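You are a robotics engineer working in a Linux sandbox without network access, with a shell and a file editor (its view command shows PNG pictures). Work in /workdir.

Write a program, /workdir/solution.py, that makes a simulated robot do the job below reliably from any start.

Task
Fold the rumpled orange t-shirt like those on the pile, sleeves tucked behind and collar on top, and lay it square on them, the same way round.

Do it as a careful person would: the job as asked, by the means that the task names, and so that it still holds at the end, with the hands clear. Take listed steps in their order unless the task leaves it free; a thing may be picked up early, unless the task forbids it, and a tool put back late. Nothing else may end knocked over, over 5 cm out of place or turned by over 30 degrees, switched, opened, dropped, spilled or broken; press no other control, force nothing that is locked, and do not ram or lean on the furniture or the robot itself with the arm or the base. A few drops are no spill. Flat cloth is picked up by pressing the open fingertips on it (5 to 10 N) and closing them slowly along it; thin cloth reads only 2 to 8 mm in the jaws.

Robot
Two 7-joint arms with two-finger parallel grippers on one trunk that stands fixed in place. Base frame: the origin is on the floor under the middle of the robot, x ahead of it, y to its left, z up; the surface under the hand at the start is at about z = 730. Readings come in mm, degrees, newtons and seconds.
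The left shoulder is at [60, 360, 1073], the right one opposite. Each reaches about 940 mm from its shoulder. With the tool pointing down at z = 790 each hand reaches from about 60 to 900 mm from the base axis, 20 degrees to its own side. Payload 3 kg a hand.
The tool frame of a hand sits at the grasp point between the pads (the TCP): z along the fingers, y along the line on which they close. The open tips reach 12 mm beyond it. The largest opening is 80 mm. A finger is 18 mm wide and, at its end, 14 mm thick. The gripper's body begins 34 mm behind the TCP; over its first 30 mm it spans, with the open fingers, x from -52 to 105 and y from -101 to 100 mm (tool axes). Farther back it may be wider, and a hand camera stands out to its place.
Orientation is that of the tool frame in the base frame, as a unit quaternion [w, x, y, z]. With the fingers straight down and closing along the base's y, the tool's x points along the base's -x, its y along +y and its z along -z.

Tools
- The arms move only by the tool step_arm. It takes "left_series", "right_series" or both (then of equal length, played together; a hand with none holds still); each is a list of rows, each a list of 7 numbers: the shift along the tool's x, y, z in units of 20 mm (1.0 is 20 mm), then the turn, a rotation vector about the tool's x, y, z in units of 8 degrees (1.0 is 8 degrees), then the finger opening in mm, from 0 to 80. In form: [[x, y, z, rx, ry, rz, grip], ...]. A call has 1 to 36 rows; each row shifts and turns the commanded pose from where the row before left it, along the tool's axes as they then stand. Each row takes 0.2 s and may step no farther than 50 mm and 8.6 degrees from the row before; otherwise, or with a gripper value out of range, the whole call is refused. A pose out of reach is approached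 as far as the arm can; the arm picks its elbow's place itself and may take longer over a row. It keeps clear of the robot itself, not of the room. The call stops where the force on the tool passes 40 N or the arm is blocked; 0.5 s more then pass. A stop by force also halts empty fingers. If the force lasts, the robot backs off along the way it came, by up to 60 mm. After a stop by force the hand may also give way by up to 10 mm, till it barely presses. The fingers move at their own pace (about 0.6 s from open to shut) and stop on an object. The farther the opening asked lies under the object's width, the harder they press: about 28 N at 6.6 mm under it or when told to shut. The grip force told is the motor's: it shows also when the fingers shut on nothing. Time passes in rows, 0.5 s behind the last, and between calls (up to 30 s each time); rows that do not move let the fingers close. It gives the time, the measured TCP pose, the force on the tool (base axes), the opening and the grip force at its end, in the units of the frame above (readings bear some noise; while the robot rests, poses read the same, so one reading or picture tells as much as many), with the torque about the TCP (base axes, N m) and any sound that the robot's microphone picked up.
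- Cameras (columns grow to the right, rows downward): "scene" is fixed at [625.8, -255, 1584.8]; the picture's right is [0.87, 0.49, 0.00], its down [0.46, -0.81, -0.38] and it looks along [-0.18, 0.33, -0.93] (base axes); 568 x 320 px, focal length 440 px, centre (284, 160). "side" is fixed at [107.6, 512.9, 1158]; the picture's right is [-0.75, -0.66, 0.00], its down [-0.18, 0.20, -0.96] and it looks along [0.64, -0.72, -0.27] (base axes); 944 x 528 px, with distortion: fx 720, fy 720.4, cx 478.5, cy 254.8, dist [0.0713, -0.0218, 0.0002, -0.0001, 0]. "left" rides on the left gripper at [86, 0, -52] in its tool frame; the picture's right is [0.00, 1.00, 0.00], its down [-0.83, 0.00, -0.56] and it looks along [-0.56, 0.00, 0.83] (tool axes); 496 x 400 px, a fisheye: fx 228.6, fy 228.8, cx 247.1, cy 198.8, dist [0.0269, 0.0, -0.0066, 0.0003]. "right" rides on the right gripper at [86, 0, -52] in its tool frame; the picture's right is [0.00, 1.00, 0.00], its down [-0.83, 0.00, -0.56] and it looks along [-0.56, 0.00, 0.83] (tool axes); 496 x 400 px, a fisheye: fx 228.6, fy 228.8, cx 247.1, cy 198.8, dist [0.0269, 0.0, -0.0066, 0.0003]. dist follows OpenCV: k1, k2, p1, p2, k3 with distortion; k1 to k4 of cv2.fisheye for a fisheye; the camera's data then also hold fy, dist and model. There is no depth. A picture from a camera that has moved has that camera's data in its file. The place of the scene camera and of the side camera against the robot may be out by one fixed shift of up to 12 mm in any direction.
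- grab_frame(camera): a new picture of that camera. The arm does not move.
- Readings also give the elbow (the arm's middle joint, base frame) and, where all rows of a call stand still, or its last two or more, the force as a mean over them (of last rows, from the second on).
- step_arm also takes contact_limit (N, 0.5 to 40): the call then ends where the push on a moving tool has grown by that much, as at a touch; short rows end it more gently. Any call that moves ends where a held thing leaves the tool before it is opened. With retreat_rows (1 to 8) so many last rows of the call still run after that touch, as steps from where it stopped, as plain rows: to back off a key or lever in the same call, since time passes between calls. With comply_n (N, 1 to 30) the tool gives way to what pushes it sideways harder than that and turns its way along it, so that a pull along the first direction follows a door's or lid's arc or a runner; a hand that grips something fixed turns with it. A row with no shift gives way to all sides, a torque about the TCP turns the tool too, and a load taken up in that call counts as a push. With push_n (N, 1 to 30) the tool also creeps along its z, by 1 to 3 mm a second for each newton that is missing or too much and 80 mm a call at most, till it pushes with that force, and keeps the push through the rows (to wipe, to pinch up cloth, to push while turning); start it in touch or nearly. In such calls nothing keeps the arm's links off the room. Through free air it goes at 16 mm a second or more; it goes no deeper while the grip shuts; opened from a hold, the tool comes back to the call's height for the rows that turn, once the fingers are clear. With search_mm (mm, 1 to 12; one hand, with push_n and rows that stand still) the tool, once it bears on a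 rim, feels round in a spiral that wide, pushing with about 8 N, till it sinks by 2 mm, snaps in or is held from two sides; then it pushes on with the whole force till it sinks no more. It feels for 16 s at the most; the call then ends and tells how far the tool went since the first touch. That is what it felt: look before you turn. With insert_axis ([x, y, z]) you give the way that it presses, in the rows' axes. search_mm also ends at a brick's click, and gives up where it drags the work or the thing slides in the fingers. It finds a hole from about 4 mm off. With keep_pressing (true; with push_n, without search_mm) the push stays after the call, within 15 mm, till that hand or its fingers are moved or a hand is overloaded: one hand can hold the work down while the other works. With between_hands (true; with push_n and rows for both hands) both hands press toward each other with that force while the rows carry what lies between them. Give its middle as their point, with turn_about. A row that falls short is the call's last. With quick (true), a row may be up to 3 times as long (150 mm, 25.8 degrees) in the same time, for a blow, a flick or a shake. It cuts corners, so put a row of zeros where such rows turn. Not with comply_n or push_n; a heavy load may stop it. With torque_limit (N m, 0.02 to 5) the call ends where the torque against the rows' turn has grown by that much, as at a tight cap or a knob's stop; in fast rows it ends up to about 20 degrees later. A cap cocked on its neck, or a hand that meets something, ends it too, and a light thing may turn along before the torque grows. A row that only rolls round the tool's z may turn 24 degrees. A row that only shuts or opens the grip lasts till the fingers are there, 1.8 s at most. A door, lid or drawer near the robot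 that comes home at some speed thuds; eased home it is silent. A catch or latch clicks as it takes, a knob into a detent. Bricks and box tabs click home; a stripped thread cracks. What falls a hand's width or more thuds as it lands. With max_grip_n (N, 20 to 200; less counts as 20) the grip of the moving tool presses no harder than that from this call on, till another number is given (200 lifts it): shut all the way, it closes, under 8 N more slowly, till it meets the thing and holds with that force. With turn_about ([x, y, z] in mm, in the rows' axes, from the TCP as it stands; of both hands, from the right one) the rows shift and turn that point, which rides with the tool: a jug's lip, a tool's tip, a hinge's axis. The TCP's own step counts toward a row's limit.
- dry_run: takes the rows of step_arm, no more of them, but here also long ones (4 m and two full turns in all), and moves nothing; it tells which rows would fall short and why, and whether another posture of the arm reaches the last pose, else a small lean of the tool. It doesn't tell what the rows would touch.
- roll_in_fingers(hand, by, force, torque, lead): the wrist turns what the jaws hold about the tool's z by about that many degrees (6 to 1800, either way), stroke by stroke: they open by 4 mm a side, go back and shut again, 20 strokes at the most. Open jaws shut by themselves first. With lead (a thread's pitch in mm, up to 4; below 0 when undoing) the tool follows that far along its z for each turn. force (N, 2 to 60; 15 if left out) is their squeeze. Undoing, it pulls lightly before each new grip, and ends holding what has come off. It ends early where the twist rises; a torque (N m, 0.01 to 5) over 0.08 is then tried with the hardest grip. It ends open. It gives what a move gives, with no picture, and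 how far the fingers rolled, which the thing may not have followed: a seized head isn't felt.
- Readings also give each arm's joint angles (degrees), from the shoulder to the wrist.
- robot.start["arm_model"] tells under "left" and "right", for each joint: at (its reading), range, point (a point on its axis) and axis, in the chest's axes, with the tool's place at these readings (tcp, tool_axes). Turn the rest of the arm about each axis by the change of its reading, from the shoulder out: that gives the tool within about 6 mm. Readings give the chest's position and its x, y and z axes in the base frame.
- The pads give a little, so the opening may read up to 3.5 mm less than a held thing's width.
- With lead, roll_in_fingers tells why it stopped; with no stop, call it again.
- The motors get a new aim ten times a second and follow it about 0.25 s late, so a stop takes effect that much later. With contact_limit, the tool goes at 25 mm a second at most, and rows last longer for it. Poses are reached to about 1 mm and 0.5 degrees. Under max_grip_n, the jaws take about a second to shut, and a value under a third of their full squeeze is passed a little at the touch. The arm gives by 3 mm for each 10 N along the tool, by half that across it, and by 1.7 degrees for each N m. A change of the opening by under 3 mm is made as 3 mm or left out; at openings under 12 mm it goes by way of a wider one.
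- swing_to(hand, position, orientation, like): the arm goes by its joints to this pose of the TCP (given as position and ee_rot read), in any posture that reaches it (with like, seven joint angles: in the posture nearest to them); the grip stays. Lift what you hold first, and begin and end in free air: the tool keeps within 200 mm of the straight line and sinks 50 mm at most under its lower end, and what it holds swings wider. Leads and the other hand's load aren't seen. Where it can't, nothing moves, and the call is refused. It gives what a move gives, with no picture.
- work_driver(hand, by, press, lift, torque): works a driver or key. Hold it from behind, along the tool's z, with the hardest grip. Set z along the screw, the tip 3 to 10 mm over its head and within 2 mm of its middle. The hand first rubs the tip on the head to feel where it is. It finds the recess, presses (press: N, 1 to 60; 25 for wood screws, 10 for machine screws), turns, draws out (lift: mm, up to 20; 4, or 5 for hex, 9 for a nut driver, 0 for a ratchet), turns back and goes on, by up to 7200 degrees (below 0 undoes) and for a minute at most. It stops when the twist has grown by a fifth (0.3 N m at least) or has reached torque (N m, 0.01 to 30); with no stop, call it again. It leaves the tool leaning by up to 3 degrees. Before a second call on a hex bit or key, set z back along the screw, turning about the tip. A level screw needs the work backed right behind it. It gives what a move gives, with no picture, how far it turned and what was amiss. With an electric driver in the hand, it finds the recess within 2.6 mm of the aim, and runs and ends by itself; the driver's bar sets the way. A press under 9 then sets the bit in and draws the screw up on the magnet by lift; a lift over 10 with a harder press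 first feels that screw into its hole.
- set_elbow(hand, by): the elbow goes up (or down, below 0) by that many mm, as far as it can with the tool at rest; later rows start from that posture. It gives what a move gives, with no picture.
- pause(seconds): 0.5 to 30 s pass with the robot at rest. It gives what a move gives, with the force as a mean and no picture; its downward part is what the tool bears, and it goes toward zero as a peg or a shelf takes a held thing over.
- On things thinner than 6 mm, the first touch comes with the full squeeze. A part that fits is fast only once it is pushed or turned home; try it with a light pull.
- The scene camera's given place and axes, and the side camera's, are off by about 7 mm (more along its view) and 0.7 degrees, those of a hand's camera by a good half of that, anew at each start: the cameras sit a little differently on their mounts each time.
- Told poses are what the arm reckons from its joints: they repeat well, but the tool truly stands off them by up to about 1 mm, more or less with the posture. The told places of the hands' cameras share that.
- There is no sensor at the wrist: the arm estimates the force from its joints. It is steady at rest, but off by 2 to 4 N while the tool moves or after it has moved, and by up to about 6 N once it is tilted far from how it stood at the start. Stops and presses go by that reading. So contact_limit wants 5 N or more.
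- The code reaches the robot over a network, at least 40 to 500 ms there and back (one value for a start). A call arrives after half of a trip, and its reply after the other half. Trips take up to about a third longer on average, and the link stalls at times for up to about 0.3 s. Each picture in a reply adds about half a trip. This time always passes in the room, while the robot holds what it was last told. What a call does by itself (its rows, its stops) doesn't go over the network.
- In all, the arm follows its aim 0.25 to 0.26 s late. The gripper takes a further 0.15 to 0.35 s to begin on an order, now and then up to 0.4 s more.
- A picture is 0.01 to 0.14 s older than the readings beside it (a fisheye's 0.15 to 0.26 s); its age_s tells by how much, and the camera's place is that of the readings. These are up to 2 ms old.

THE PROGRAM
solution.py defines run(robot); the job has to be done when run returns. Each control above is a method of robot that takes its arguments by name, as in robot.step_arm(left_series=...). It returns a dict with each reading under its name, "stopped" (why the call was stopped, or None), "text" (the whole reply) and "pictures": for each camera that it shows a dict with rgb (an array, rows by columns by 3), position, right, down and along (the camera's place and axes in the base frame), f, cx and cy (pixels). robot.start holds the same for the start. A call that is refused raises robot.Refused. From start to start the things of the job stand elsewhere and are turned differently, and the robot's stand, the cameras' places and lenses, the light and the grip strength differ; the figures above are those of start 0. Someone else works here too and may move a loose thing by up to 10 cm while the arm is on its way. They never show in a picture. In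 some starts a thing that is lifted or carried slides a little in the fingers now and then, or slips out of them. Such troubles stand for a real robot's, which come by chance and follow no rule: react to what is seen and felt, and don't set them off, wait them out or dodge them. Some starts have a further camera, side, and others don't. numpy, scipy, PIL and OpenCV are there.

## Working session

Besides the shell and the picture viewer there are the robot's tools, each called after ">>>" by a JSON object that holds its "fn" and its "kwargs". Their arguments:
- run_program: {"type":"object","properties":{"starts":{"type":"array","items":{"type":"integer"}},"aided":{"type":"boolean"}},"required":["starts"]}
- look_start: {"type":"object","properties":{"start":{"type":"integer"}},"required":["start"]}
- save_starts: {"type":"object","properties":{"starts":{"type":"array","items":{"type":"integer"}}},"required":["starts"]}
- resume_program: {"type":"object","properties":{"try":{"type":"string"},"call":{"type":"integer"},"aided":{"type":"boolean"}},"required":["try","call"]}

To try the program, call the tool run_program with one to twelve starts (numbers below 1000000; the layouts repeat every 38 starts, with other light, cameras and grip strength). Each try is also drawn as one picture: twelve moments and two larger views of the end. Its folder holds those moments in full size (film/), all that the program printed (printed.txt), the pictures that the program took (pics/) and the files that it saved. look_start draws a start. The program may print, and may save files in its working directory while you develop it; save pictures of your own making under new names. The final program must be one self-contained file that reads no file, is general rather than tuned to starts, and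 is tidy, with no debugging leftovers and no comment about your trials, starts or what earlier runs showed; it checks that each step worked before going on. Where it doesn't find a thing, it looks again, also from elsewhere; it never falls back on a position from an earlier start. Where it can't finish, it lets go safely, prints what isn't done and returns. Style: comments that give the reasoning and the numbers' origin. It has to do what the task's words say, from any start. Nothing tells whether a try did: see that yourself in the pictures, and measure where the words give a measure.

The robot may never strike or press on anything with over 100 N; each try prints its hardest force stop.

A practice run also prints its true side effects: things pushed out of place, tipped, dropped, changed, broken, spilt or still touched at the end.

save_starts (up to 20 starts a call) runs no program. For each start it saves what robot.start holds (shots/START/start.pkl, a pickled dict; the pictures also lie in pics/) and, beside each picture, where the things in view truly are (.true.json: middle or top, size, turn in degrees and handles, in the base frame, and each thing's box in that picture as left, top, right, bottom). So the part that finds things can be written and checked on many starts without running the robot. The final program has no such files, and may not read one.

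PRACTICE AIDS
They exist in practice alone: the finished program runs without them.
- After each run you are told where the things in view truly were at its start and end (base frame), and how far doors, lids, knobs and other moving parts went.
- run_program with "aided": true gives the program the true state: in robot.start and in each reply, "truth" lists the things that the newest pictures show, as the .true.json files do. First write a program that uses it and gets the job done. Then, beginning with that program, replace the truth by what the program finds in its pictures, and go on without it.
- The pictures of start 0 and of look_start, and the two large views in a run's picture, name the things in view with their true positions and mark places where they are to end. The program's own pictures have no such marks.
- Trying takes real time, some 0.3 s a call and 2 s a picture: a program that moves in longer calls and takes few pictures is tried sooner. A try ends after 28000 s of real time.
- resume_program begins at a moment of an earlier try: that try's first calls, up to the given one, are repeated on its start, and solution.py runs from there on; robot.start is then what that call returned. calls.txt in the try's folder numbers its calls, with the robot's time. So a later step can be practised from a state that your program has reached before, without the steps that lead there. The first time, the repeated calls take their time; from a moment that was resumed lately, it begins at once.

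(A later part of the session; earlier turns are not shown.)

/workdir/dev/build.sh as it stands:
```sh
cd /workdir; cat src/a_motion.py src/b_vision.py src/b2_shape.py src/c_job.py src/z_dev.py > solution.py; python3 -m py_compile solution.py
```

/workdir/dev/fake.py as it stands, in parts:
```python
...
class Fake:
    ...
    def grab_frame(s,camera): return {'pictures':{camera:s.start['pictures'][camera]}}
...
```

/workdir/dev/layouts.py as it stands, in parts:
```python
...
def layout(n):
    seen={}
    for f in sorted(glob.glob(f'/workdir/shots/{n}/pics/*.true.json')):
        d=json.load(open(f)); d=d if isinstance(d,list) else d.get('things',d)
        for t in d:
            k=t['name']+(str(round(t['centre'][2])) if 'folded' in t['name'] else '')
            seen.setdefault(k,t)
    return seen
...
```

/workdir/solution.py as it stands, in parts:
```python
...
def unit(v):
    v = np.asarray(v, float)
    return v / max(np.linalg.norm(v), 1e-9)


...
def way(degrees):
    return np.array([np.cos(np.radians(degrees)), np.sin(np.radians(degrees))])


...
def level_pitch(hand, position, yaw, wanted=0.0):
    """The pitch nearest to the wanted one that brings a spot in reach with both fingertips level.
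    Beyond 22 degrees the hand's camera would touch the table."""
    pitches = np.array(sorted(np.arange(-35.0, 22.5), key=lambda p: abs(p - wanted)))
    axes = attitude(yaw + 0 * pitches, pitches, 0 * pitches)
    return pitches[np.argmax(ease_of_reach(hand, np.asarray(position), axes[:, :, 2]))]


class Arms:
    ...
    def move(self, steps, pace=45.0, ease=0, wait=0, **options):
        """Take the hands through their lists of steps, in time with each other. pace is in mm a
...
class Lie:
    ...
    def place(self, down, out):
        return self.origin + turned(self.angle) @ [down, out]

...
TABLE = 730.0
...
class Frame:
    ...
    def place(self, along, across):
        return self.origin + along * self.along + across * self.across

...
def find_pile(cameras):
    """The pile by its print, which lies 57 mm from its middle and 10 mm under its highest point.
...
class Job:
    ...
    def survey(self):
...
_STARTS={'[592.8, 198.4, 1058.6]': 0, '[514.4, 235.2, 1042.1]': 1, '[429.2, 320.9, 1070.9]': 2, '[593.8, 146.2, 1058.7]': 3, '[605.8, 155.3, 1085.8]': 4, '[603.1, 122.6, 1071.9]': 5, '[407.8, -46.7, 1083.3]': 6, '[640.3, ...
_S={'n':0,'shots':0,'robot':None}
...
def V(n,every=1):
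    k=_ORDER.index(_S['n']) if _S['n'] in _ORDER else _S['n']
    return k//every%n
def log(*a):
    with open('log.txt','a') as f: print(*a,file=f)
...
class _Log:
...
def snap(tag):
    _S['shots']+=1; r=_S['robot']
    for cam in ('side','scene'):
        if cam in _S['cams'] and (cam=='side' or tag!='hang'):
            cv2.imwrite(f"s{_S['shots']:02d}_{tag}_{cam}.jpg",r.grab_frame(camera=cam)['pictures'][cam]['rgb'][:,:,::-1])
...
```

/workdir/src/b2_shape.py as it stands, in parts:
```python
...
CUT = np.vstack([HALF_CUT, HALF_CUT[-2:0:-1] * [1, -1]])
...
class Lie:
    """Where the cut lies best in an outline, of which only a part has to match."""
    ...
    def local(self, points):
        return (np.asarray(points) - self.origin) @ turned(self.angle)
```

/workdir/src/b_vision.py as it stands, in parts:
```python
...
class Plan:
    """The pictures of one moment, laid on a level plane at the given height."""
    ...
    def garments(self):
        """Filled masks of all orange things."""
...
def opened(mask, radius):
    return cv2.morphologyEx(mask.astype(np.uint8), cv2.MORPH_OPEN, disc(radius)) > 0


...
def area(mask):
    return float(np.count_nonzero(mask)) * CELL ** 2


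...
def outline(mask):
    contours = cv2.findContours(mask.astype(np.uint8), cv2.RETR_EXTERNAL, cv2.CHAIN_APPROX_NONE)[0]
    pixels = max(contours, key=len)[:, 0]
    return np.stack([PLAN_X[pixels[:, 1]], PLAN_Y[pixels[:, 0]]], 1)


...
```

View /workdir/view/a.jpg

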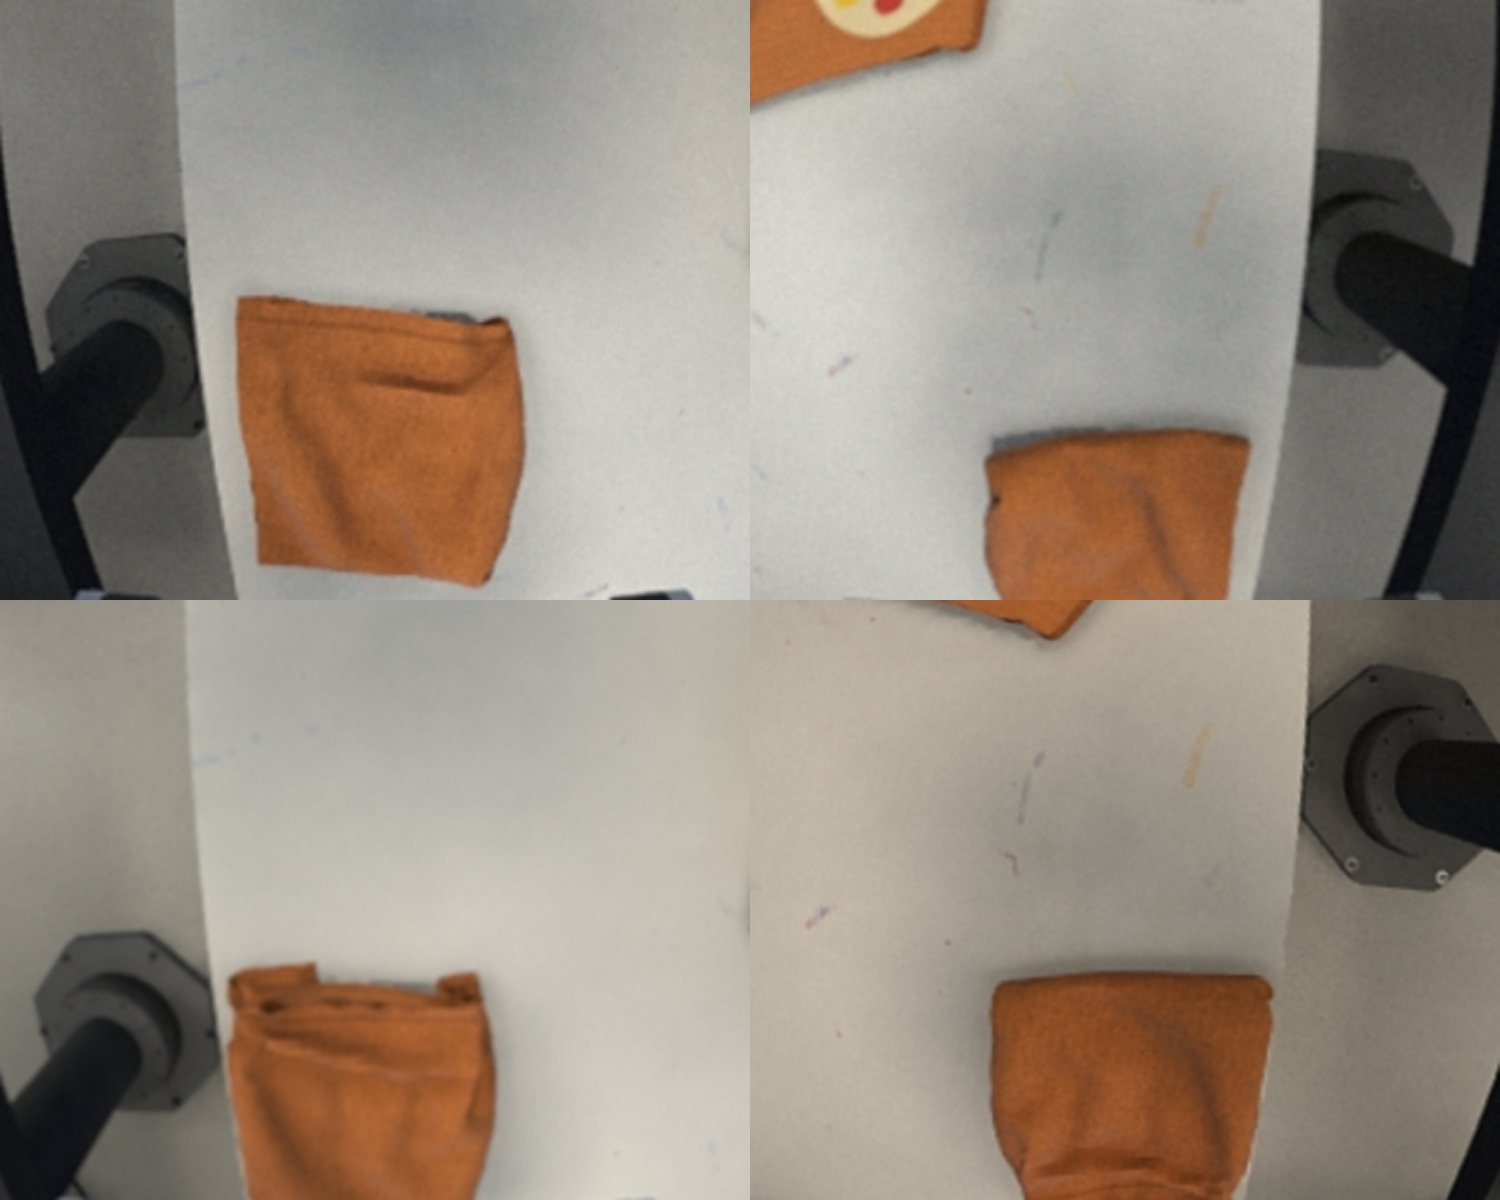

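```bash
cd /workdir && cat > dev/x_push.py <<'E'

def xpile(job,tag):
    arms=job.arms
    arms.move({'right':[dict(z=TABLE+150),dict(xy=job.pile.origin+[0,-30],z=TABLE+330,yaw=90,pitch=-20,roll=0,grip=80)]})
    rep=_S['robot'].r.grab_frame(camera='right'); pic=rep['pictures']['right']
    p=find_pile([pic])
    log('PILE',tag,p and (p.origin.round().tolist(),round(p.angle,1)),[(t['centre'],t['yaw']+90,t['tilt']) for t in rep['truth'] if 'folded' in t['name']])
    if p: job.pile=p
def xpush(job,start,yaw,pitch,shift):
    arms=job.arms; T=TABLE
    z=T+4+12*np.cos(np.radians(pitch))+9*abs(np.sin(np.radians(pitch)))
    pitch=level_pitch('right',[*start,z],yaw,pitch)
    z=T+4+12*np.cos(np.radians(pitch))+9*abs(np.sin(np.radians(pitch)))
    log('push',start.round(),round(yaw),pitch,np.round(shift))
    arms.move({'right':[dict(xy=start,z=T+130,yaw=yaw,pitch=pitch,grip=80),dict(z=z)]},ease=1)
    arms.move({'right':[dict(xy=start+shift)]},pace=12,ease=1,**({'contact_limit':15} if not getattr(job,'free',0) else {}))
    job.free=1
    snap('pushed')
    arms.move({'right':[dict(xy=arms.aim['right'][:2]-15*unit(shift))]})
def run(robot):
    _S['n']=_STARTS.get(str(robot.start['left_position']),0); _S['robot']=_Log(robot); _S['cams']=['scene']
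    try:
        job=Job(_S['robot']); job.survey(); arms=job.arms
        arms.move({'left':[dict(x=450,y=500)]})
        xpile(job,'start'); v=V(4); p=job.pile
        if v in(0,2): xpush(job,p.place(0,107+40),p.angle+90,-35,-(100 if v==0 else 60)*1.0*p.across-25*p.across)
        if v==1: xpush(job,p.place(-122-40,0),p.angle+180,-35,(60+25)*p.along)
        if v==3: xpush(job,p.place(-55,107+40),p.angle+90,-35,130*way(p.angle-65))
        xpile(job,'away'); p=job.pile
        if v==0: xpush(job,p.place(0,-107-30),p.angle+90,0,120*p.across)
        if v==1: xpush(job,p.place(122+30,0),p.angle+180,0,-100*p.along)
        if v>=2:
            d=way(p.angle+135); xpush(job,p.place(122,-107)-d*-10,p.angle+135,0,150*(way(140) if v==2 else d))
        xpile(job,'back')
        for like in ([10,0,0,120,0,60,-80],):
            r=_S['robot']; arms.move({'right':[dict(x=400,y=-200,z=TABLE+60,pitch=0,roll=-25),dict(x=480,y=-170,z=TABLE+400,roll=0)]})
            arms.now=r.swing_to(hand='right',position=arms.now['right_position'],orientation=arms.now['right_ee_rot'],like=like); log(arms.now['text'][:300])
    except Exception as e:
        log(_tb.format_exc()); print('EXC',repr(e)[:100])
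E
sh dev/build.sh; cat dev/x_push.py >> solution.py; python3 -m py_compile solution.py
```

```text
(no output)
```

>>> {"fn": "run_program", "kwargs": {"starts": [0,1,2,3,6,7,10,11], "aided": true}}

```text
start 0: the program ran to its end; ended at 45 s after 23 calls; force stops 0; side effects: shirt pile was pushed out of place; picture: runs/011_start0/film.png
truly, at the start (base frame, mm): orange t-shirt middle [641.0, -54.0, 756.0], its own corners (two of the hem, then the upper outer ends) [[585.0, -73.0, 736.0], [614.0, -28.0, 732.0], [649.0, -88.0, 731.0], [650.0, 91.0, 737.0]], the middle of its top edge [684.0, -19.0, 732.0], 20% lying open; folded orange t-shirt middle [686.0, -355.0, 761.0], turned -89.0 degrees; folded orange t-shirt middle [684.0, -363.0, 740.0], turned -92.0 degrees
truly, at the end (base frame, mm): orange t-shirt middle [641.0, -54.0, 756.0], its own corners (two of the hem, then the upper outer ends) [[585.0, -73.0, 736.0], [614.0, -28.0, 732.0], [649.0, -88.0, 731.0], [650.0, 91.0, 737.0]], the middle of its top edge [684.0, -19.0, 732.0], 20% lying open; folded orange t-shirt middle [681.0, -287.0, 761.0], turned -88.0 degrees

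start 1: the program ran to its end; ended at 54 s after 23 calls; force stops 0; side effects: none; picture: runs/011_start1/film.png
truly, at the start (base frame, mm): orange t-shirt middle [646.0, -4.0, 756.0], its own corners (two of the hem, then the upper outer ends) [[600.0, -43.0, 736.0], [611.0, 10.0, 732.0], [665.0, -33.0, 731.0], [600.0, 134.0, 737.0]], the middle of its top edge [672.0, 44.0, 732.0], 20% lying open; folded orange t-shirt middle [703.0, -377.0, 761.0], turned -59.0 degrees; folded orange t-shirt middle [706.0, -384.0, 740.0], turned -62.0 degrees
truly, at the end (base frame, mm): orange t-shirt middle [646.0, -4.0, 756.0], its own corners (two of the hem, then the upper outer ends) [[600.0, -43.0, 736.0], [611.0, 10.0, 732.0], [665.0, -33.0, 731.0], [600.0, 134.0, 737.0]], the middle of its top edge [672.0, 44.0, 732.0], 20% lying open

start 2: the program ran to its end; ended at 45 s after 23 calls; force stops 0; side effects: shirt pile was pushed out of place; picture: runs/011_start2/film.png
truly, at the start (base frame, mm): orange t-shirt middle [684.0, 121.0, 756.0], its own corners (two of the hem, then the upper outer ends) [[643.0, 77.0, 736.0], [648.0, 130.0, 732.0], [706.0, 94.0, 731.0], [621.0, 253.0, 737.0]], the middle of its top edge [704.0, 172.0, 732.0], 20% lying open; folded orange t-shirt middle [668.0, -204.0, 761.0], turned -118.0 degrees; folded orange t-shirt middle [662.0, -206.0, 740.0], turned -121.0 degrees
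truly, at the end (base frame, mm): orange t-shirt middle [684.0, 121.0, 756.0], its own corners (two of the hem, then the upper outer ends) [[643.0, 77.0, 736.0], [648.0, 130.0, 732.0], [706.0, 94.0, 731.0], [621.0, 253.0, 737.0]], the middle of its top edge [704.0, 172.0, 732.0], 20% lying open; folded orange t-shirt middle [583.0, -138.0, 761.0], turned -138.0 degrees; folded orange t-shirt middle [579.0, -141.0, 740.0], turned -140.0 degrees

start 3: the program ran to its end; ended at 45 s after 23 calls; force stops 0; side effects: shirt pile was pushed out of place; picture: runs/011_start3/film.png
truly, at the start (base frame, mm): orange t-shirt middle [551.0, -83.0, 756.0], its own corners (two of the hem, then the upper outer ends) [[493.0, -95.0, 736.0], [528.0, -54.0, 732.0], [554.0, -117.0, 731.0], [578.0, 61.0, 737.0]], the middle of its top edge [598.0, -53.0, 732.0], 20% lying open; folded orange t-shirt middle [583.0, -421.0, 761.0], turned -72.0 degrees; folded orange t-shirt middle [585.0, -422.0, 740.0], turned -74.0 degrees; wash basket middle [845.0, 360.0, 795.0], turned -90.0 degrees
truly, at the end (base frame, mm): orange t-shirt middle [551.0, -83.0, 756.0], its own corners (two of the hem, then the upper outer ends) [[493.0, -95.0, 736.0], [528.0, -54.0, 732.0], [554.0, -117.0, 731.0], [578.0, 61.0, 737.0]], the middle of its top edge [598.0, -53.0, 732.0], 20% lying open; folded orange t-shirt middle [489.0, -375.0, 761.0], turned -74.0 degrees; folded orange t-shirt middle [495.0, -373.0, 740.0], turned -75.0 degrees

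start 6: the program ran to its end; ended at 48 s after 23 calls; force stops 0; side effects: shirt pile was pushed out of place; picture: runs/011_start6/film.png
truly, at the start (base frame, mm): orange t-shirt middle [441.0, -205.0, 756.0], its own corners (two of the hem, then the upper outer ends) [[393.0, -241.0, 736.0], [407.0, -189.0, 732.0], [458.0, -235.0, 731.0], [403.0, -63.0, 737.0]], the middle of its top edge [470.0, -158.0, 732.0], 21% lying open; folded orange t-shirt middle [484.0, -540.0, 761.0], turned -80.0 degrees; folded orange t-shirt middle [486.0, -541.0, 740.0], turned -83.0 degrees
truly, at the end (base frame, mm): orange t-shirt middle [441.0, -205.0, 756.0], its own corners (two of the hem, then the upper outer ends) [[393.0, -241.0, 736.0], [407.0, -189.0, 732.0], [458.0, -235.0, 731.0], [403.0, -63.0, 737.0]], the middle of its top edge [470.0, -158.0, 732.0], 21% lying open

start 7: the program ran to its end; ended at 39 s after 23 calls; force stops 0; side effects: none; picture: runs/011_start7/film.png
truly, at the start (base frame, mm): orange t-shirt middle [606.0, -45.0, 756.0], its own corners (two of the hem, then the upper outer ends) [[546.0, -48.0, 736.0], [587.0, -13.0, 732.0], [603.0, -80.0, 731.0], [654.0, 93.0, 737.0]], the middle of its top edge [656.0, -23.0, 732.0], 20% lying open; folded orange t-shirt middle [614.0, -321.0, 761.0], turned -121.0 degrees; folded orange t-shirt middle [609.0, -323.0, 740.0], turned -123.0 degrees
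truly, at the end (base frame, mm): orange t-shirt middle [606.0, -45.0, 756.0], its own corners (two of the hem, then the upper outer ends) [[546.0, -48.0, 736.0], [587.0, -13.0, 732.0], [603.0, -80.0, 731.0], [654.0, 93.0, 737.0]], the middle of its top edge [656.0, -23.0, 732.0], 20% lying open; folded orange t-shirt middle [600.0, -313.0, 761.0], turned -115.0 degrees; folded orange t-shirt middle [601.0, -319.0, 740.0], turned -117.0 degrees

start 10: the program ran to its end; ended at 42 s after 23 calls; force stops 0; side effects: shirt pile was pushed out of place; picture: runs/011_start10/film.png
truly, at the start (base frame, mm): orange t-shirt middle [430.0, 43.0, 756.0], its own corners (two of the hem, then the upper outer ends) [[376.0, 18.0, 736.0], [400.0, 66.0, 732.0], [441.0, 10.0, 731.0], [422.0, 189.0, 737.0]], the middle of its top edge [468.0, 83.0, 732.0], 21% lying open; folded orange t-shirt middle [381.0, -311.0, 761.0], turned -93.0 degrees; wash basket middle [745.0, 560.0, 795.0], turned -90.0 degrees; folded orange t-shirt middle [378.0, -322.0, 740.0], turned -96.0 degrees
truly, at the end (base frame, mm): orange t-shirt middle [430.0, 43.0, 756.0], its own corners (two of the hem, then the upper outer ends) [[376.0, 18.0, 736.0], [400.0, 66.0, 732.0], [441.0, 10.0, 731.0], [422.0, 189.0, 737.0]], the middle of its top edge [468.0, 83.0, 732.0], 21% lying open; folded orange t-shirt middle [286.0, -257.0, 761.0], turned -97.0 degrees; folded orange t-shirt middle [288.0, -267.0, 740.0], turned -98.0 degrees

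start 11: the program ran to its end; ended at 44 s after 23 calls; force stops 0; side effects: shirt pile was pushed out of place; picture: runs/011_start11/film.png
truly, at the start (base frame, mm): orange t-shirt middle [741.0, 81.0, 756.0], its own corners (two of the hem, then the upper outer ends) [[696.0, 42.0, 736.0], [706.0, 94.0, 732.0], [761.0, 52.0, 731.0], [693.0, 219.0, 737.0]], the middle of its top edge [767.0, 130.0, 732.0], 20% lying open; folded orange t-shirt middle [801.0, -301.0, 761.0], turned -118.0 degrees; folded orange t-shirt middle [795.0, -303.0, 740.0], turned -121.0 degrees
truly, at the end (base frame, mm): orange t-shirt middle [741.0, 81.0, 756.0], its own corners (two of the hem, then the upper outer ends) [[696.0, 42.0, 736.0], [706.0, 94.0, 732.0], [761.0, 52.0, 731.0], [693.0, 219.0, 737.0]], the middle of its top edge [767.0, 130.0, 732.0], 20% lying open
```

```bash
cd /workdir; for n in 0 1 2 3 6 7 10 11; do echo == $n; grep -E "PILE|push|swin|Trouble|contact" runs/011_start$n/log.txt | cut -c1-210; tail -4 runs/011_start$n/log.txt | grep "^#" | cut -c1-200 | head -1; done
```

```text
== 0
PILE start ([684.0, -357.0], 1.0) [([686.0, -355.0, 761.0], 1.0, 0), ([684.0, -363.0, 740.0], -2.0, 0)]
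push [ 682. -210.] 91 -35.0 [   2. -125.]
#10 [28s t=22.3] step 12 {'contact_limit': 15} | r [682,-268,750] F[0,0,1] w79.9 q[23,49,-9,97,-36,51,-47] stopped in row 7 (right hand): the force on the tool changed by as much as was asked; the commanded pos
PILE away ([680.0, -386.0], -1.9) [([683.0, -383.0, 761.0], -2.0, 0), ([682.0, -387.0, 740.0], -4.0, 0)]
push [ 676. -523.] 88 0.0 [  4. 120.]
PILE back ([678.0, -287.0], 1.4) [([681.0, -287.0, 761.0], 2.0, 0), ([681.0, -289.0, 740.0], 0.0, 0)]
#20 [47s t=44.6] swin 0 {'hand': 'right', 'position': [479.2, -169.4, 1130.0], 'orientation': [0.002, 0.709, -0.705, -0.001], 'like': [10, 0, 0, 120, 0, 60, -80]} | l [449,500,1201] F[0,-1,-2] w79.9 q[10,-30,-2
== 1
PILE start ([712.0, -375.0], 30.2) [([703.0, -377.0, 761.0], 31.0, 0), ([706.0, -384.0, 740.0], 28.0, 0)]
push [ 572. -456.] 210 -35.0 [73. 43.]
#10 [23s t=24.6] step 9 {'contact_limit': 15} | r [647,-414,749] F[-2,0,0] w80.0 q[-42,50,23,123,-52,-15,-186] 
PILE away ([768.0, -336.0], 33.4) [([759.0, -338.0, 761.0], 33.0, 0), ([762.0, -345.0, 740.0], 31.0, 0)]
push [ 895. -252.] 213 -21.0 [-83. -55.]
PILE back ([705.0, -379.0], 34.5) [([697.0, -382.0, 761.0], 34.0, 0), ([712.0, -381.0, 740.0], 32.0, 0)]
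#20 [47s t=54.2] swin 0 {'hand': 'right', 'position': [479.1, -170.3, 1132.5], 'orientation': [0.001, 0.71, -0.705, -0.003], 'like': [10, 0, 0, 120, 0, 60, -80]} | l [451,501,1200] F[0,0,-1] w80.0 q[8,-29,-20,1
== 2
PILE start ([666.0, -198.0], -28.6) [([668.0, -204.0, 761.0], -28.0, 0), ([662.0, -206.0, 740.0], -31.0, 0)]
push [736. -69.] 61 -18.0 [-41. -75.]
#10 [21s t=21.6] step 9 {'contact_limit': 15} | r [695,-144,749] F[0,2,1] w80.0 q[26,55,-5,80,-8,58,-34] 
PILE away ([644.0, -237.0], -31.8) [([646.0, -243.0, 761.0], -32.0, 0), ([642.0, -243.0, 740.0], -33.0, 0)]
push [ 690. -383.] 103 0.0 [-115.   96.]
PILE back None [([583.0, -138.0, 761.0], -48.0, 0), ([579.0, -141.0, 740.0], -50.0, 0)]
#20 [38s t=44.6] swin 0 {'hand': 'right', 'position': [479.8, -169.9, 1129.7], 'orientation': [-0.002, 0.708, -0.707, -0.001], 'like': [10, 0, 0, 120, 0, 60, -80]} | l [450,500,1198] F[2,0,0] w80.0 q[6,-29,-19,
== 3
PILE start ([584.0, -419.0], 18.5) [([583.0, -421.0, 761.0], 18.0, 0), ([585.0, -422.0, 740.0], 16.0, 0)]
push [ 485. -297.] 109 -35.0 [ 90. -94.]
#10 [17s t=20.9] step 12 {'contact_limit': 15} | r [531,-345,750] F[-2,-2,0] w80.0 q[10,29,-2,134,-76,34,-30] stopped in row 7 (right hand): the force on the tool changed by as much as was asked; the commanded 
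PILE away ([599.0, -441.0], 15.2) [([597.0, -443.0, 761.0], 15.0, 0), ([598.0, -441.0, 740.0], 13.0, 0)]
push [ 736. -508.] 150 0.0 [-130.   75.]
PILE back ([489.0, -370.0], 26.4) [([489.0, -375.0, 761.0], 16.0, 0), ([495.0, -373.0, 740.0], 15.0, 0)]
#20 [33s t=44.6] swin 0 {'hand': 'right', 'position': [477.4, -170.5, 1130.2], 'orientation': [0.001, 0.711, -0.703, -0.003], 'like': [10, 0, 0, 120, 0, 60, -80]} | l [450,499,1200] F[1,0,1] w80.0 q[11,-30,-22,
== 6
PILE start ([488.0, -539.0], 8.2) [([484.0, -540.0, 761.0], 10.0, 0), ([486.0, -541.0, 740.0], 7.0, 0)]
push [ 467. -394.] 98 -35.0 [  18. -124.]
#10 [27s t=23.6] step 12 {'contact_limit': 15} | r [479,-466,750] F[0,-1,1] w80.0 q[-10,26,1,141,-88,34,-24] stopped in row 8 (right hand): the force on the tool changed by as much as was asked; the commanded p
PILE away ([491.0, -581.0], 5.5) [([486.0, -581.0, 761.0], 5.0, 0), ([489.0, -582.0, 740.0], 3.0, 0)]
push [ 504. -717.] 96 0.0 [-12. 119.]
PILE back ([480.0, -486.0], 3.1) [([472.0, -482.0, 761.0], 8.0, 0), ([475.0, -479.0, 740.0], 7.0, 0)]
#20 [47s t=47.5] swin 0 {'hand': 'right', 'position': [480.6, -170.5, 1130.0], 'orientation': [0.003, 0.708, -0.707, -0.002], 'like': [10, 0, 0, 120, 0, 60, -80]} | l [451,499,1200] F[0,0,0] w80.0 q[31,-36,-37,
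== 7
PILE start ([622.0, -327.0], -30.3) [([614.0, -321.0, 761.0], -31.0, 0), ([609.0, -323.0, 740.0], -33.0, 0)]
push [ 482. -245.] 150 -35.0 [ 73. -43.]
#10 [16s t=18.8] step 9 {'contact_limit': 15} | r [542,-281,750] F[0,-2,1] w80.0 q[14,30,-4,133,-115,23,-27] stopped in row 8 (right hand): the force on the tool changed by as much as was asked; the commanded p
PILE away ([673.0, -348.0], -24.8) [([665.0, -342.0, 761.0], -25.0, 0), ([660.0, -344.0, 740.0], -28.0, 0)]
push [ 811. -411.] 155 0.0 [-91.  42.]
PILE back ([604.0, -328.0], -28.7) [([600.0, -313.0, 761.0], -25.0, 0), ([601.0, -319.0, 740.0], -27.0, 0)]
#20 [30s t=39.3] swin 0 {'hand': 'right', 'position': [479.8, -169.4, 1131.2], 'orientation': [0.002, 0.71, -0.705, -0.006], 'like': [10, 0, 0, 120, 0, 60, -80]} | l [451,499,1199] F[-1,-1,0] w80.0 q[7,-29,-20,
== 10
PILE start ([385.0, -313.0], -2.5) [([381.0, -311.0, 761.0], -3.0, 0), ([378.0, -322.0, 740.0], -6.0, 0)]
push [ 392. -166.] 88 -35.0 [ -4. -85.]
#10 [19s t=20.0] step 9 {'contact_limit': 15} | r [390,-222,750] F[1,0,0] w80.0 q[26,24,5,144,-47,44,-13] stopped in row 7 (right hand): the force on the tool changed by as much as was asked; the commanded pose
PILE away ([380.0, -341.0], -4.9) [([376.0, -338.0, 761.0], -6.0, 0), ([375.0, -346.0, 740.0], -7.0, 0)]
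push [ 486. -451.] 130 0.0 [-115.   96.]
PILE back None [([286.0, -257.0, 761.0], -7.0, 0), ([288.0, -267.0, 740.0], -8.0, 0)]
#20 [36s t=41.7] swin 0 {'hand': 'right', 'position': [480.0, -170.5, 1131.3], 'orientation': [0.001, -0.706, 0.708, 0.002], 'like': [10, 0, 0, 120, 0, 60, -80]} | l [449,500,1199] F[0,-1,1] w80.0 q[7,-30,-20,1
== 11
PILE start ([805.0, -303.0], -28.3) [([801.0, -301.0, 761.0], -28.0, 0), ([795.0, -303.0, 740.0], -31.0, 0)]
push [ 826. -148.] 62 3.0 [  -7. -130.]
#10 [22s t=22.0] step 12 {'contact_limit': 15} | r [819,-278,748] F[1,1,-2] w80.1 q[5,65,1,65,2,48,-58] 
PILE away ([782.0, -385.0], -32.5) [([778.0, -383.0, 761.0], -33.0, 0), ([777.0, -378.0, 740.0], -33.0, 0)]
push [ 825. -531.] 103 0.0 [-32. 146.]
PILE back ([767.0, -262.0], -30.2) [([756.0, -263.0, 761.0], -35.0, 0), ([757.0, -259.0, 740.0], -34.0, 0)]
#20 [38s t=43.8] swin 0 {'hand': 'right', 'position': [480.9, -170.4, 1129.1], 'orientation': [-0.003, -0.707, 0.707, -0.002], 'like': [10, 0, 0, 120, 0, 60, -80]} | l [448,499,1200] F[1,0,0] w80.1 q[7,-30,-19,
```

```bash
cd /workdir && for n in 0 1 3 6 10; do echo == $n; grep -E "^#(19|20)" runs/011_start$n/log.txt | sed 's/{.*}//' | cut -c1-250; done; tail -22 runs/011_start0/log.txt | cut -c1-200 | tail -12; grep -h "#10 " runs/011_start0/log.txt | cut -c100-700; python3 - <<'E'
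import pickle
s=pickle.load(open('/workdir/shots/0/start.pkl','rb'))
print(s['arm_model']['right'])
E
```

```text
== 0
#19 [46s t=43.1] step 18  | r [479,-169,1130] F[2,0,1] w79.9 q[41,-18,-15,128,-5,69,-62] 
#20 [47s t=44.6] swin 0  | l [449,500,1201] F[0,-1,-2] w79.9 q[10,-30,-21,127,-16,81,-97] | r [479,-170,1130] F[1,0,0] w79.9 q[24,-17,0,128,0,69,-66] 
== 1
#19 [46s t=53.0] step 19  | r [479,-170,1132] F[-1,0,-2] w80.0 q[27,-17,-3,128,0,69,-66] 
#20 [47s t=54.2] swin 0  | l [451,501,1200] F[0,0,-1] w80.0 q[8,-29,-20,127,-15,80,-98] | r [479,-170,1133] F[-1,0,-2] w80.0 q[24,-17,0,128,0,70,-66] 
== 3
#19 [32s t=43.3] step 18  | r [477,-170,1130] F[-3,-1,-1] w80.0 q[30,-18,-5,129,-1,69,-65] 
#20 [33s t=44.6] swin 0  | l [450,499,1200] F[1,0,1] w80.0 q[11,-30,-22,128,-16,80,-96] | r [478,-171,1130] F[-4,-1,-1] w80.0 q[24,-18,1,129,0,69,-66] 
== 6
#19 [46s t=45.4] step 19  | r [481,-170,1130] F[-2,1,0] w80.0 q[13,-17,10,128,3,69,-68] 
#20 [47s t=47.5] swin 0  | l [451,499,1200] F[0,0,0] w80.0 q[31,-36,-37,126,-26,85,-87] | r [481,-170,1130] F[-1,0,1] w80.0 q[21,-17,3,128,1,69,-66] 
== 10
#19 [36s t=40.7] step 16  | r [480,-170,1131] F[0,2,0] w80.0 q[27,-17,-2,128,0,69,-65] 
#20 [36s t=41.7] swin 0  | l [449,500,1199] F[0,-1,1] w80.0 q[7,-30,-20,128,-15,80,-97] | r [480,-171,1131] F[0,2,0] w80.0 q[27,-17,-2,128,0,69,-65] 
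PILE back ([678.0, -287.0], 1.4) [([681.0, -287.0, 761.0], 2.0, 0), ([681.0, -289.0, 740.0], 0.0, 0)]
#19 [46s t=43.1] step 18  | r [479,-169,1130] F[2,0,1] w79.9 q[41,-18,-15,128,-5,69,-62] 
#20 [47s t=44.6] swin 0 {'hand': 'right', 'position': [479.2, -169.4, 1130.0], 'orientation': [0.002, 0.709, -0.705, -0.001], 'like': [10, 0, 0, 120, 0, 60, -80]} | l [449,500,1201] F[0,-1,-2] w79.9 q
t: 44.6
left_position: [449.0, 500.0, 1201.0]
left_ee_rot: [-0.035, 0.706, 0.707, 0.03]
left_wrist_force: [0.5, -1.2, -2.3]
left_ft_torque: [0.12, 0.02, -0.03]
left_grip_width: 79.9
left_grasp_force: 0.1
left_joint angles: [9.6, -29.7, -21.3, 126.9, -15.8, 80.9, -96.6]
left_elbow: [-23.9, 405.1, 138
51,-47] stopped in row 7 (right hand): the force on the tool changed by as much as was asked; the commanded pose now lies on the row's line, as far along as the tool got
{'at': [7.57, -10.02, 6.14, 139.77, 1.4, 50.29, 12.8], 'range': [[-164.0, 164.0], [-99.0, 99.0], [-164.0, 164.0], [6.0, 174.0], [-164.0, 164.0], [-33.0, 179.0], [-209.0, 119.0]], 'point': [[60.0, -360.0, 0.0], [60.0, -360.0, 0.0], [5.5, -367.2, 311.2], [84.4, -347.9, 325.5], [423.2, -269.2, 143.0], [423.2, -269.2, 143.0], [508.9, -249.9, 35.9]], 'axis': [[0.0, 0.0, 1.0], [-0.1318, 0.9913, 0.0], [-0.1725, -0.0229, 0.9847], [-0.2355, 0.9717, -0.0186], [0.7494, 0.1693, -0.6401], [-0.2203, 0.9754, 0.0002], [-0.0015, -0.0002, -1.0]], 'slides': [False, False, False, False, False, False, False], 'tcp': [508.8, -249.9, -64.1], 'tool_axes': [[-1.0, 0.0013, 0.0015], [0.0013, 1.0, -0.0002], [-0.0015, -0.0002, -1.0]]}
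```

```bash
cd /workdir && python3 dev/sheet.py 010 all 'laid|turned|strip' 8 300 0.4 && python3 -c "
import cv2; im=cv2.imread('view/a.jpg'); print(im.shape)"
```

```text
(960, 1920, 3)
```

View /workdir/view/a.jpg

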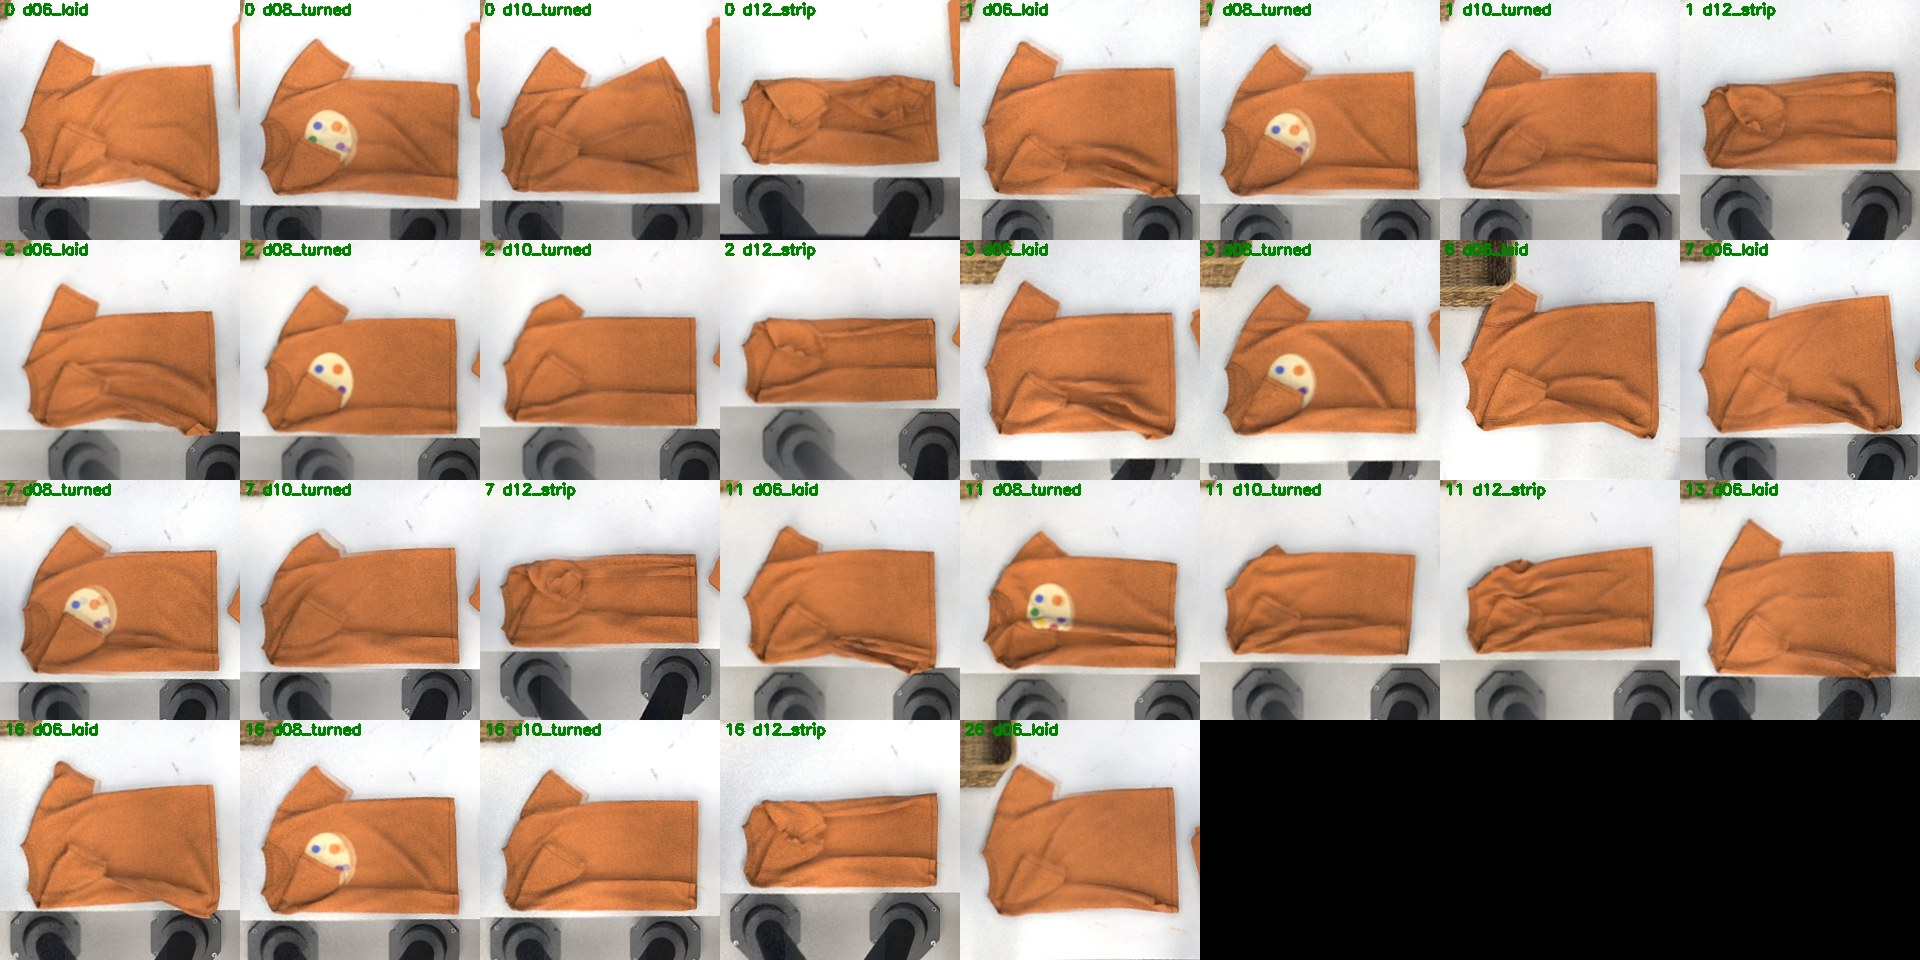

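```bash
cd /workdir && python3 - <<'E'
import sys; sys.path.insert(0,'dev')
from layouts import layout
import numpy as np
NEAR=dict(zip([0,1,2,3,4,5,6,7,8,9,10,11,13,14,15,16,17,18,19,20,21,22,23,24,25,26,27,28,29,30,31,32,33,34,35,36,37],[340,432,456,280,324,380,186,386,296,342,190,488,360,240,336,384,190,240,404,386,450,390,284,290,246,240,294,190,238,388,342,390,406,400,336,382,346]))
exec(open('src/a_motion.py').read())
for n in NEAR:
    L=layout(n); t=max((t for k,t in L.items() if 'folded' in k),key=lambda t:t['centre'][2])
    c=np.array(t['centre'][:2]); a=way(t['yaw']+90); b=way(t['yaw']+180)
    pl=max((c+i*122*a+j*107*b)[1] for i in(-1,1) for j in(-1,1))
    B=L.get('wash basket')
    print(n,NEAR[n],'pile_left',int(pl),'yc_min',int(pl+281),B and (B['centre'],B['size'],B['yaw']), 'Lfarleft',int(np.linalg.norm(c+122*a+85*b-[60,360])))
print(set(k for n in range(38) for k in layout(n)))
E
cat dev/t7.py | head -40
```

```text
0 340 pile_left -245 yc_min 35 None Lfarleft 975
1 432 pile_left -222 yc_min 58 None Lfarleft 925
2 456 pile_left -52 yc_min 228 None Lfarleft 932
3 280 pile_left -281 yc_min 0 ([845.0, 360.0, 795.0], [360.0, 250.0, 130.0], -90.0) Lfarleft 902
4 324 pile_left -270 yc_min 10 None Lfarleft 1047
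5 380 pile_left -383 yc_min -102 None Lfarleft 1023
6 186 pile_left -413 yc_min -132 None Lfarleft 955
7 386 pile_left -166 yc_min 114 None Lfarleft 971
8 296 pile_left -127 yc_min 153 ([845.0, 510.0, 795.0], [360.0, 250.0, 130.0], -90.0) Lfarleft 897
9 342 pile_left -237 yc_min 43 None Lfarleft 987
10 190 pile_left -197 yc_min 83 ([745.0, 560.0, 795.0], [360.0, 250.0, 130.0], -90.0) Lfarleft 742
11 488 pile_left -149 yc_min 131 None Lfarleft 1096
13 360 pile_left -449 yc_min -168 None Lfarleft 1075
14 240 pile_left -297 yc_min -16 ([795.0, 410.0, 795.0], [360.0, 250.0, 130.0], -90.0) Lfarleft 908
15 336 pile_left -334 yc_min -53 None Lfarleft 943
16 384 pile_left -314 yc_min -33 None Lfarleft 938
17 190 pile_left -280 yc_min 0 ([745.0, 460.0, 795.0], [360.0, 250.0, 130.0], -90.0) Lfarleft 787
18 240 pile_left -320 yc_min -39 None Lfarleft 973
19 404 pile_left -233 yc_min 47 None Lfarleft 989
20 386 pile_left -234 yc_min 46 None Lfarleft 944
21 450 pile_left -266 yc_min 14 None Lfarleft 1024
22 390 pile_left -180 yc_min 100 None Lfarleft 1069
23 284 pile_left -356 yc_min -75 None Lfarleft 1056
24 290 pile_left -328 yc_min -47 None Lfarleft 1078
25 246 pile_left -124 yc_min 156 None Lfarleft 825
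26 240 pile_left -118 yc_min 162 None Lfarleft 724
27 294 pile_left -250 yc_min 30 ([845.0, 460.0, 795.0], [360.0, 250.0, 130.0], -90.0) Lfarleft 1000
28 190 pile_left -78 yc_min 202 None Lfarleft 693
29 238 pile_left -371 yc_min -90 ([795.0, 410.0, 795.0], [360.0, 250.0, 130.0], -90.0) Lfarleft 1034
30 388 pile_left -233 yc_min 47 None Lfarleft 1036
31 342 pile_left -323 yc_min -42 None Lfarleft 1017
32 390 pile_left -281 yc_min 0 None Lfarleft 1115
33 406 pile_left -196 yc_min 84 None Lfarleft 1087
34 400 pile_left -303 yc_min -22 None Lfarleft 922
35 336 pile_left -126 yc_min 154 None Lfarleft 965
36 382 pile_left -305 yc_min -24 None Lfarleft 986
37 346 pile_left -280 yc_min 0 None Lfarleft 960
{'wash basket', 'orange t-shirt', 'folded orange t-shirt761', 'folded orange t-shirt740'}
import sys,glob
sys.path.insert(0,'/workdir/dev')
from zoom import *
from layouts import layout
def prints(plan):
    out=[]
    ground=cv2.morphologyEx(plan.cream.astype(np.uint8),cv2.MORPH_CLOSE,disc(8))
    for c in cv2.findContours(ground,cv2.RETR_EXTERNAL,cv2.CHAIN_APPROX_NONE)[0]:
        if cv2.contourArea(c)*4<5000: continue
        m=cv2.fillConvexPoly(np.zeros_like(ground),cv2.convexHull(c),1)>0
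        p=points_of(m); mid=p.mean(0); w,v=np.linalg.eigh(np.cov(p.T))
        green=points_of(m&(plan.red<-0.15)&(plan.yellow>0.05))
        blue=points_of(m&(plan.red<-0.05)&(plan.yellow<-0.2))
        g=green.mean(0)-mid if len(green) else np.zeros(2)
        out.append((mid,wrap(heading(v[:,0]),heading(g),180),4*np.sqrt(w),heading(g),len(green),len(blue),area(m)))
    return out
for d in sorted(glob.glob('/workdir/runs/008_start*/')):
    n=int(d.split('start')[1][:-1]); L=layout(n); t=max((t for k,t in L.items() if 'folded' in k),key=lambda t:t['centre'][2]); c=np.array(t['centre'][:2])
    for f in glob.glob(d+'d*survey.pkl')+glob.glob(d+'d*pile.pkl'):
      for z in (float(sys.argv[1]),):
        cams=pickle.load(open(f,'rb'))[-1:]
        a=way(t['yaw']+90); b=way(t['yaw']+180)
        for mid,ang,ax,ga,ng,nb,ar in prints(Plan(cams,z)):
            off=(c-cams[0]['position'][:2])/(cams[0]['position'][2]-z)
            print(n,f[-10:-4],'du,dv',round((mid-c)@a),round((mid-c)@b),'view',round(off@a,2),round(off@b,2),'ang',round(wrap(ang-t['yaw']-90),1),'green',round(wrap(ga-t['yaw']-90),1),ax.round(),ng,nb,ar)
```

```bash
cd /workdir && cat > dev/t8.py <<'E'
import sys,glob,pickle
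import numpy as np,cv2
exec(open('/workdir/src/a_motion.py').read()+open('/workdir/src/b_vision.py').read()+open('/workdir/src/b2_shape.py').read())
S=2.4; im=np.full((int(460*S),int(560*S),3),255,np.uint8)
px=lambda p:np.round(np.stack([(p[:,0]+30)*S,(300-p[:,1])*S],1)).astype(np.int32)
for f in sorted(glob.glob(sys.argv[1])):
    if not any(k in f for k in('laid','turned')): continue
    plan=Plan(pickle.load(open(f,'rb')),734.); g=plan.garments(); m=opened(max(g,key=area),5)
    lie=Lie(m); up=area(m&plan.cream)>2500
    loc=lie.local(outline(m)); print(f[-30:],round(lie.score),round(lie.angle,1),loc.min(0).round(),loc.max(0).round(),up)
    if 'turned' in f: cv2.polylines(im,[px(loc)],True,(0,0,220) if up else (220,80,0),1,cv2.LINE_AA)
cv2.polylines(im,[px(CUT)],True,(0,0,0),2)
for x in range(0,520,50):
    for y in range(-150,300,50): cv2.circle(im,tuple(px(np.array([[x,y]]))[0].tolist()),2,(0,150,0),-1)
cv2.imwrite('/workdir/view/a.jpg',im)
E
python3 dev/t8.py 'runs/010_start*/d*.pkl'
```

```text
runs/010_start0/d06_laid.pkl 549 -78.6 [   3. -195.] [499. 265.] False
runs/010_start0/d08_turned.pkl 511 -89.9 [   5. -138.] [497. 261.] True
runs/010_start0/d10_turned.pkl 501 -87.5 [   5. -113.] [489. 260.] False
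runs/010_start1/d06_laid.pkl 557 -82.1 [   4. -173.] [501. 262.] False
runs/010_start1/d08_turned.pkl 455 -86.5 [   0. -122.] [491. 260.] True
runs/010_start1/d10_turned.pkl 433 -87.4 [   1. -116.] [490. 242.] False
runs/010_start11/d06_laid.pkl 481 -87.1 [  -1. -152.] [476. 233.] False
uns/010_start11/d08_turned.pkl 490 -94.7 [   3. -125.] [480. 221.] True
uns/010_start11/d10_turned.pkl 404 -93.3 [  1. -99.] [469. 176.] False
runs/010_start13/d06_laid.pkl 514 -83.3 [   5. -165.] [486. 261.] False
runs/010_start16/d06_laid.pkl 477 -81.4 [   5. -179.] [501. 264.] False
uns/010_start16/d08_turned.pkl 487 -88.1 [   3. -122.] [493. 260.] True
uns/010_start16/d10_turned.pkl 467 -86.0 [   4. -112.] [501. 260.] False
runs/010_start2/d06_laid.pkl 511 -80.1 [   2. -172.] [492. 261.] False
runs/010_start2/d08_turned.pkl 543 -87.4 [  -0. -123.] [488. 260.] True
runs/010_start2/d10_turned.pkl 411 -89.2 [   4. -102.] [482. 228.] False
runs/010_start26/d06_laid.pkl 561 -79.4 [   2. -171.] [504. 263.] False
runs/010_start3/d06_laid.pkl 563 -80.9 [   5. -176.] [489. 265.] False
runs/010_start3/d08_turned.pkl 578 -88.4 [   1. -119.] [479. 260.] True
runs/010_start6/d06_laid.pkl 523 -83.5 [   2. -178.] [493. 246.] False
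runs/010_start7/d06_laid.pkl 469 -78.0 [   3. -175.] [505. 251.] False
runs/010_start7/d08_turned.pkl 409 -85.6 [  -0. -129.] [501. 258.] True
runs/010_start7/d10_turned.pkl 335 -85.4 [   1. -120.] [497. 231.] False
```

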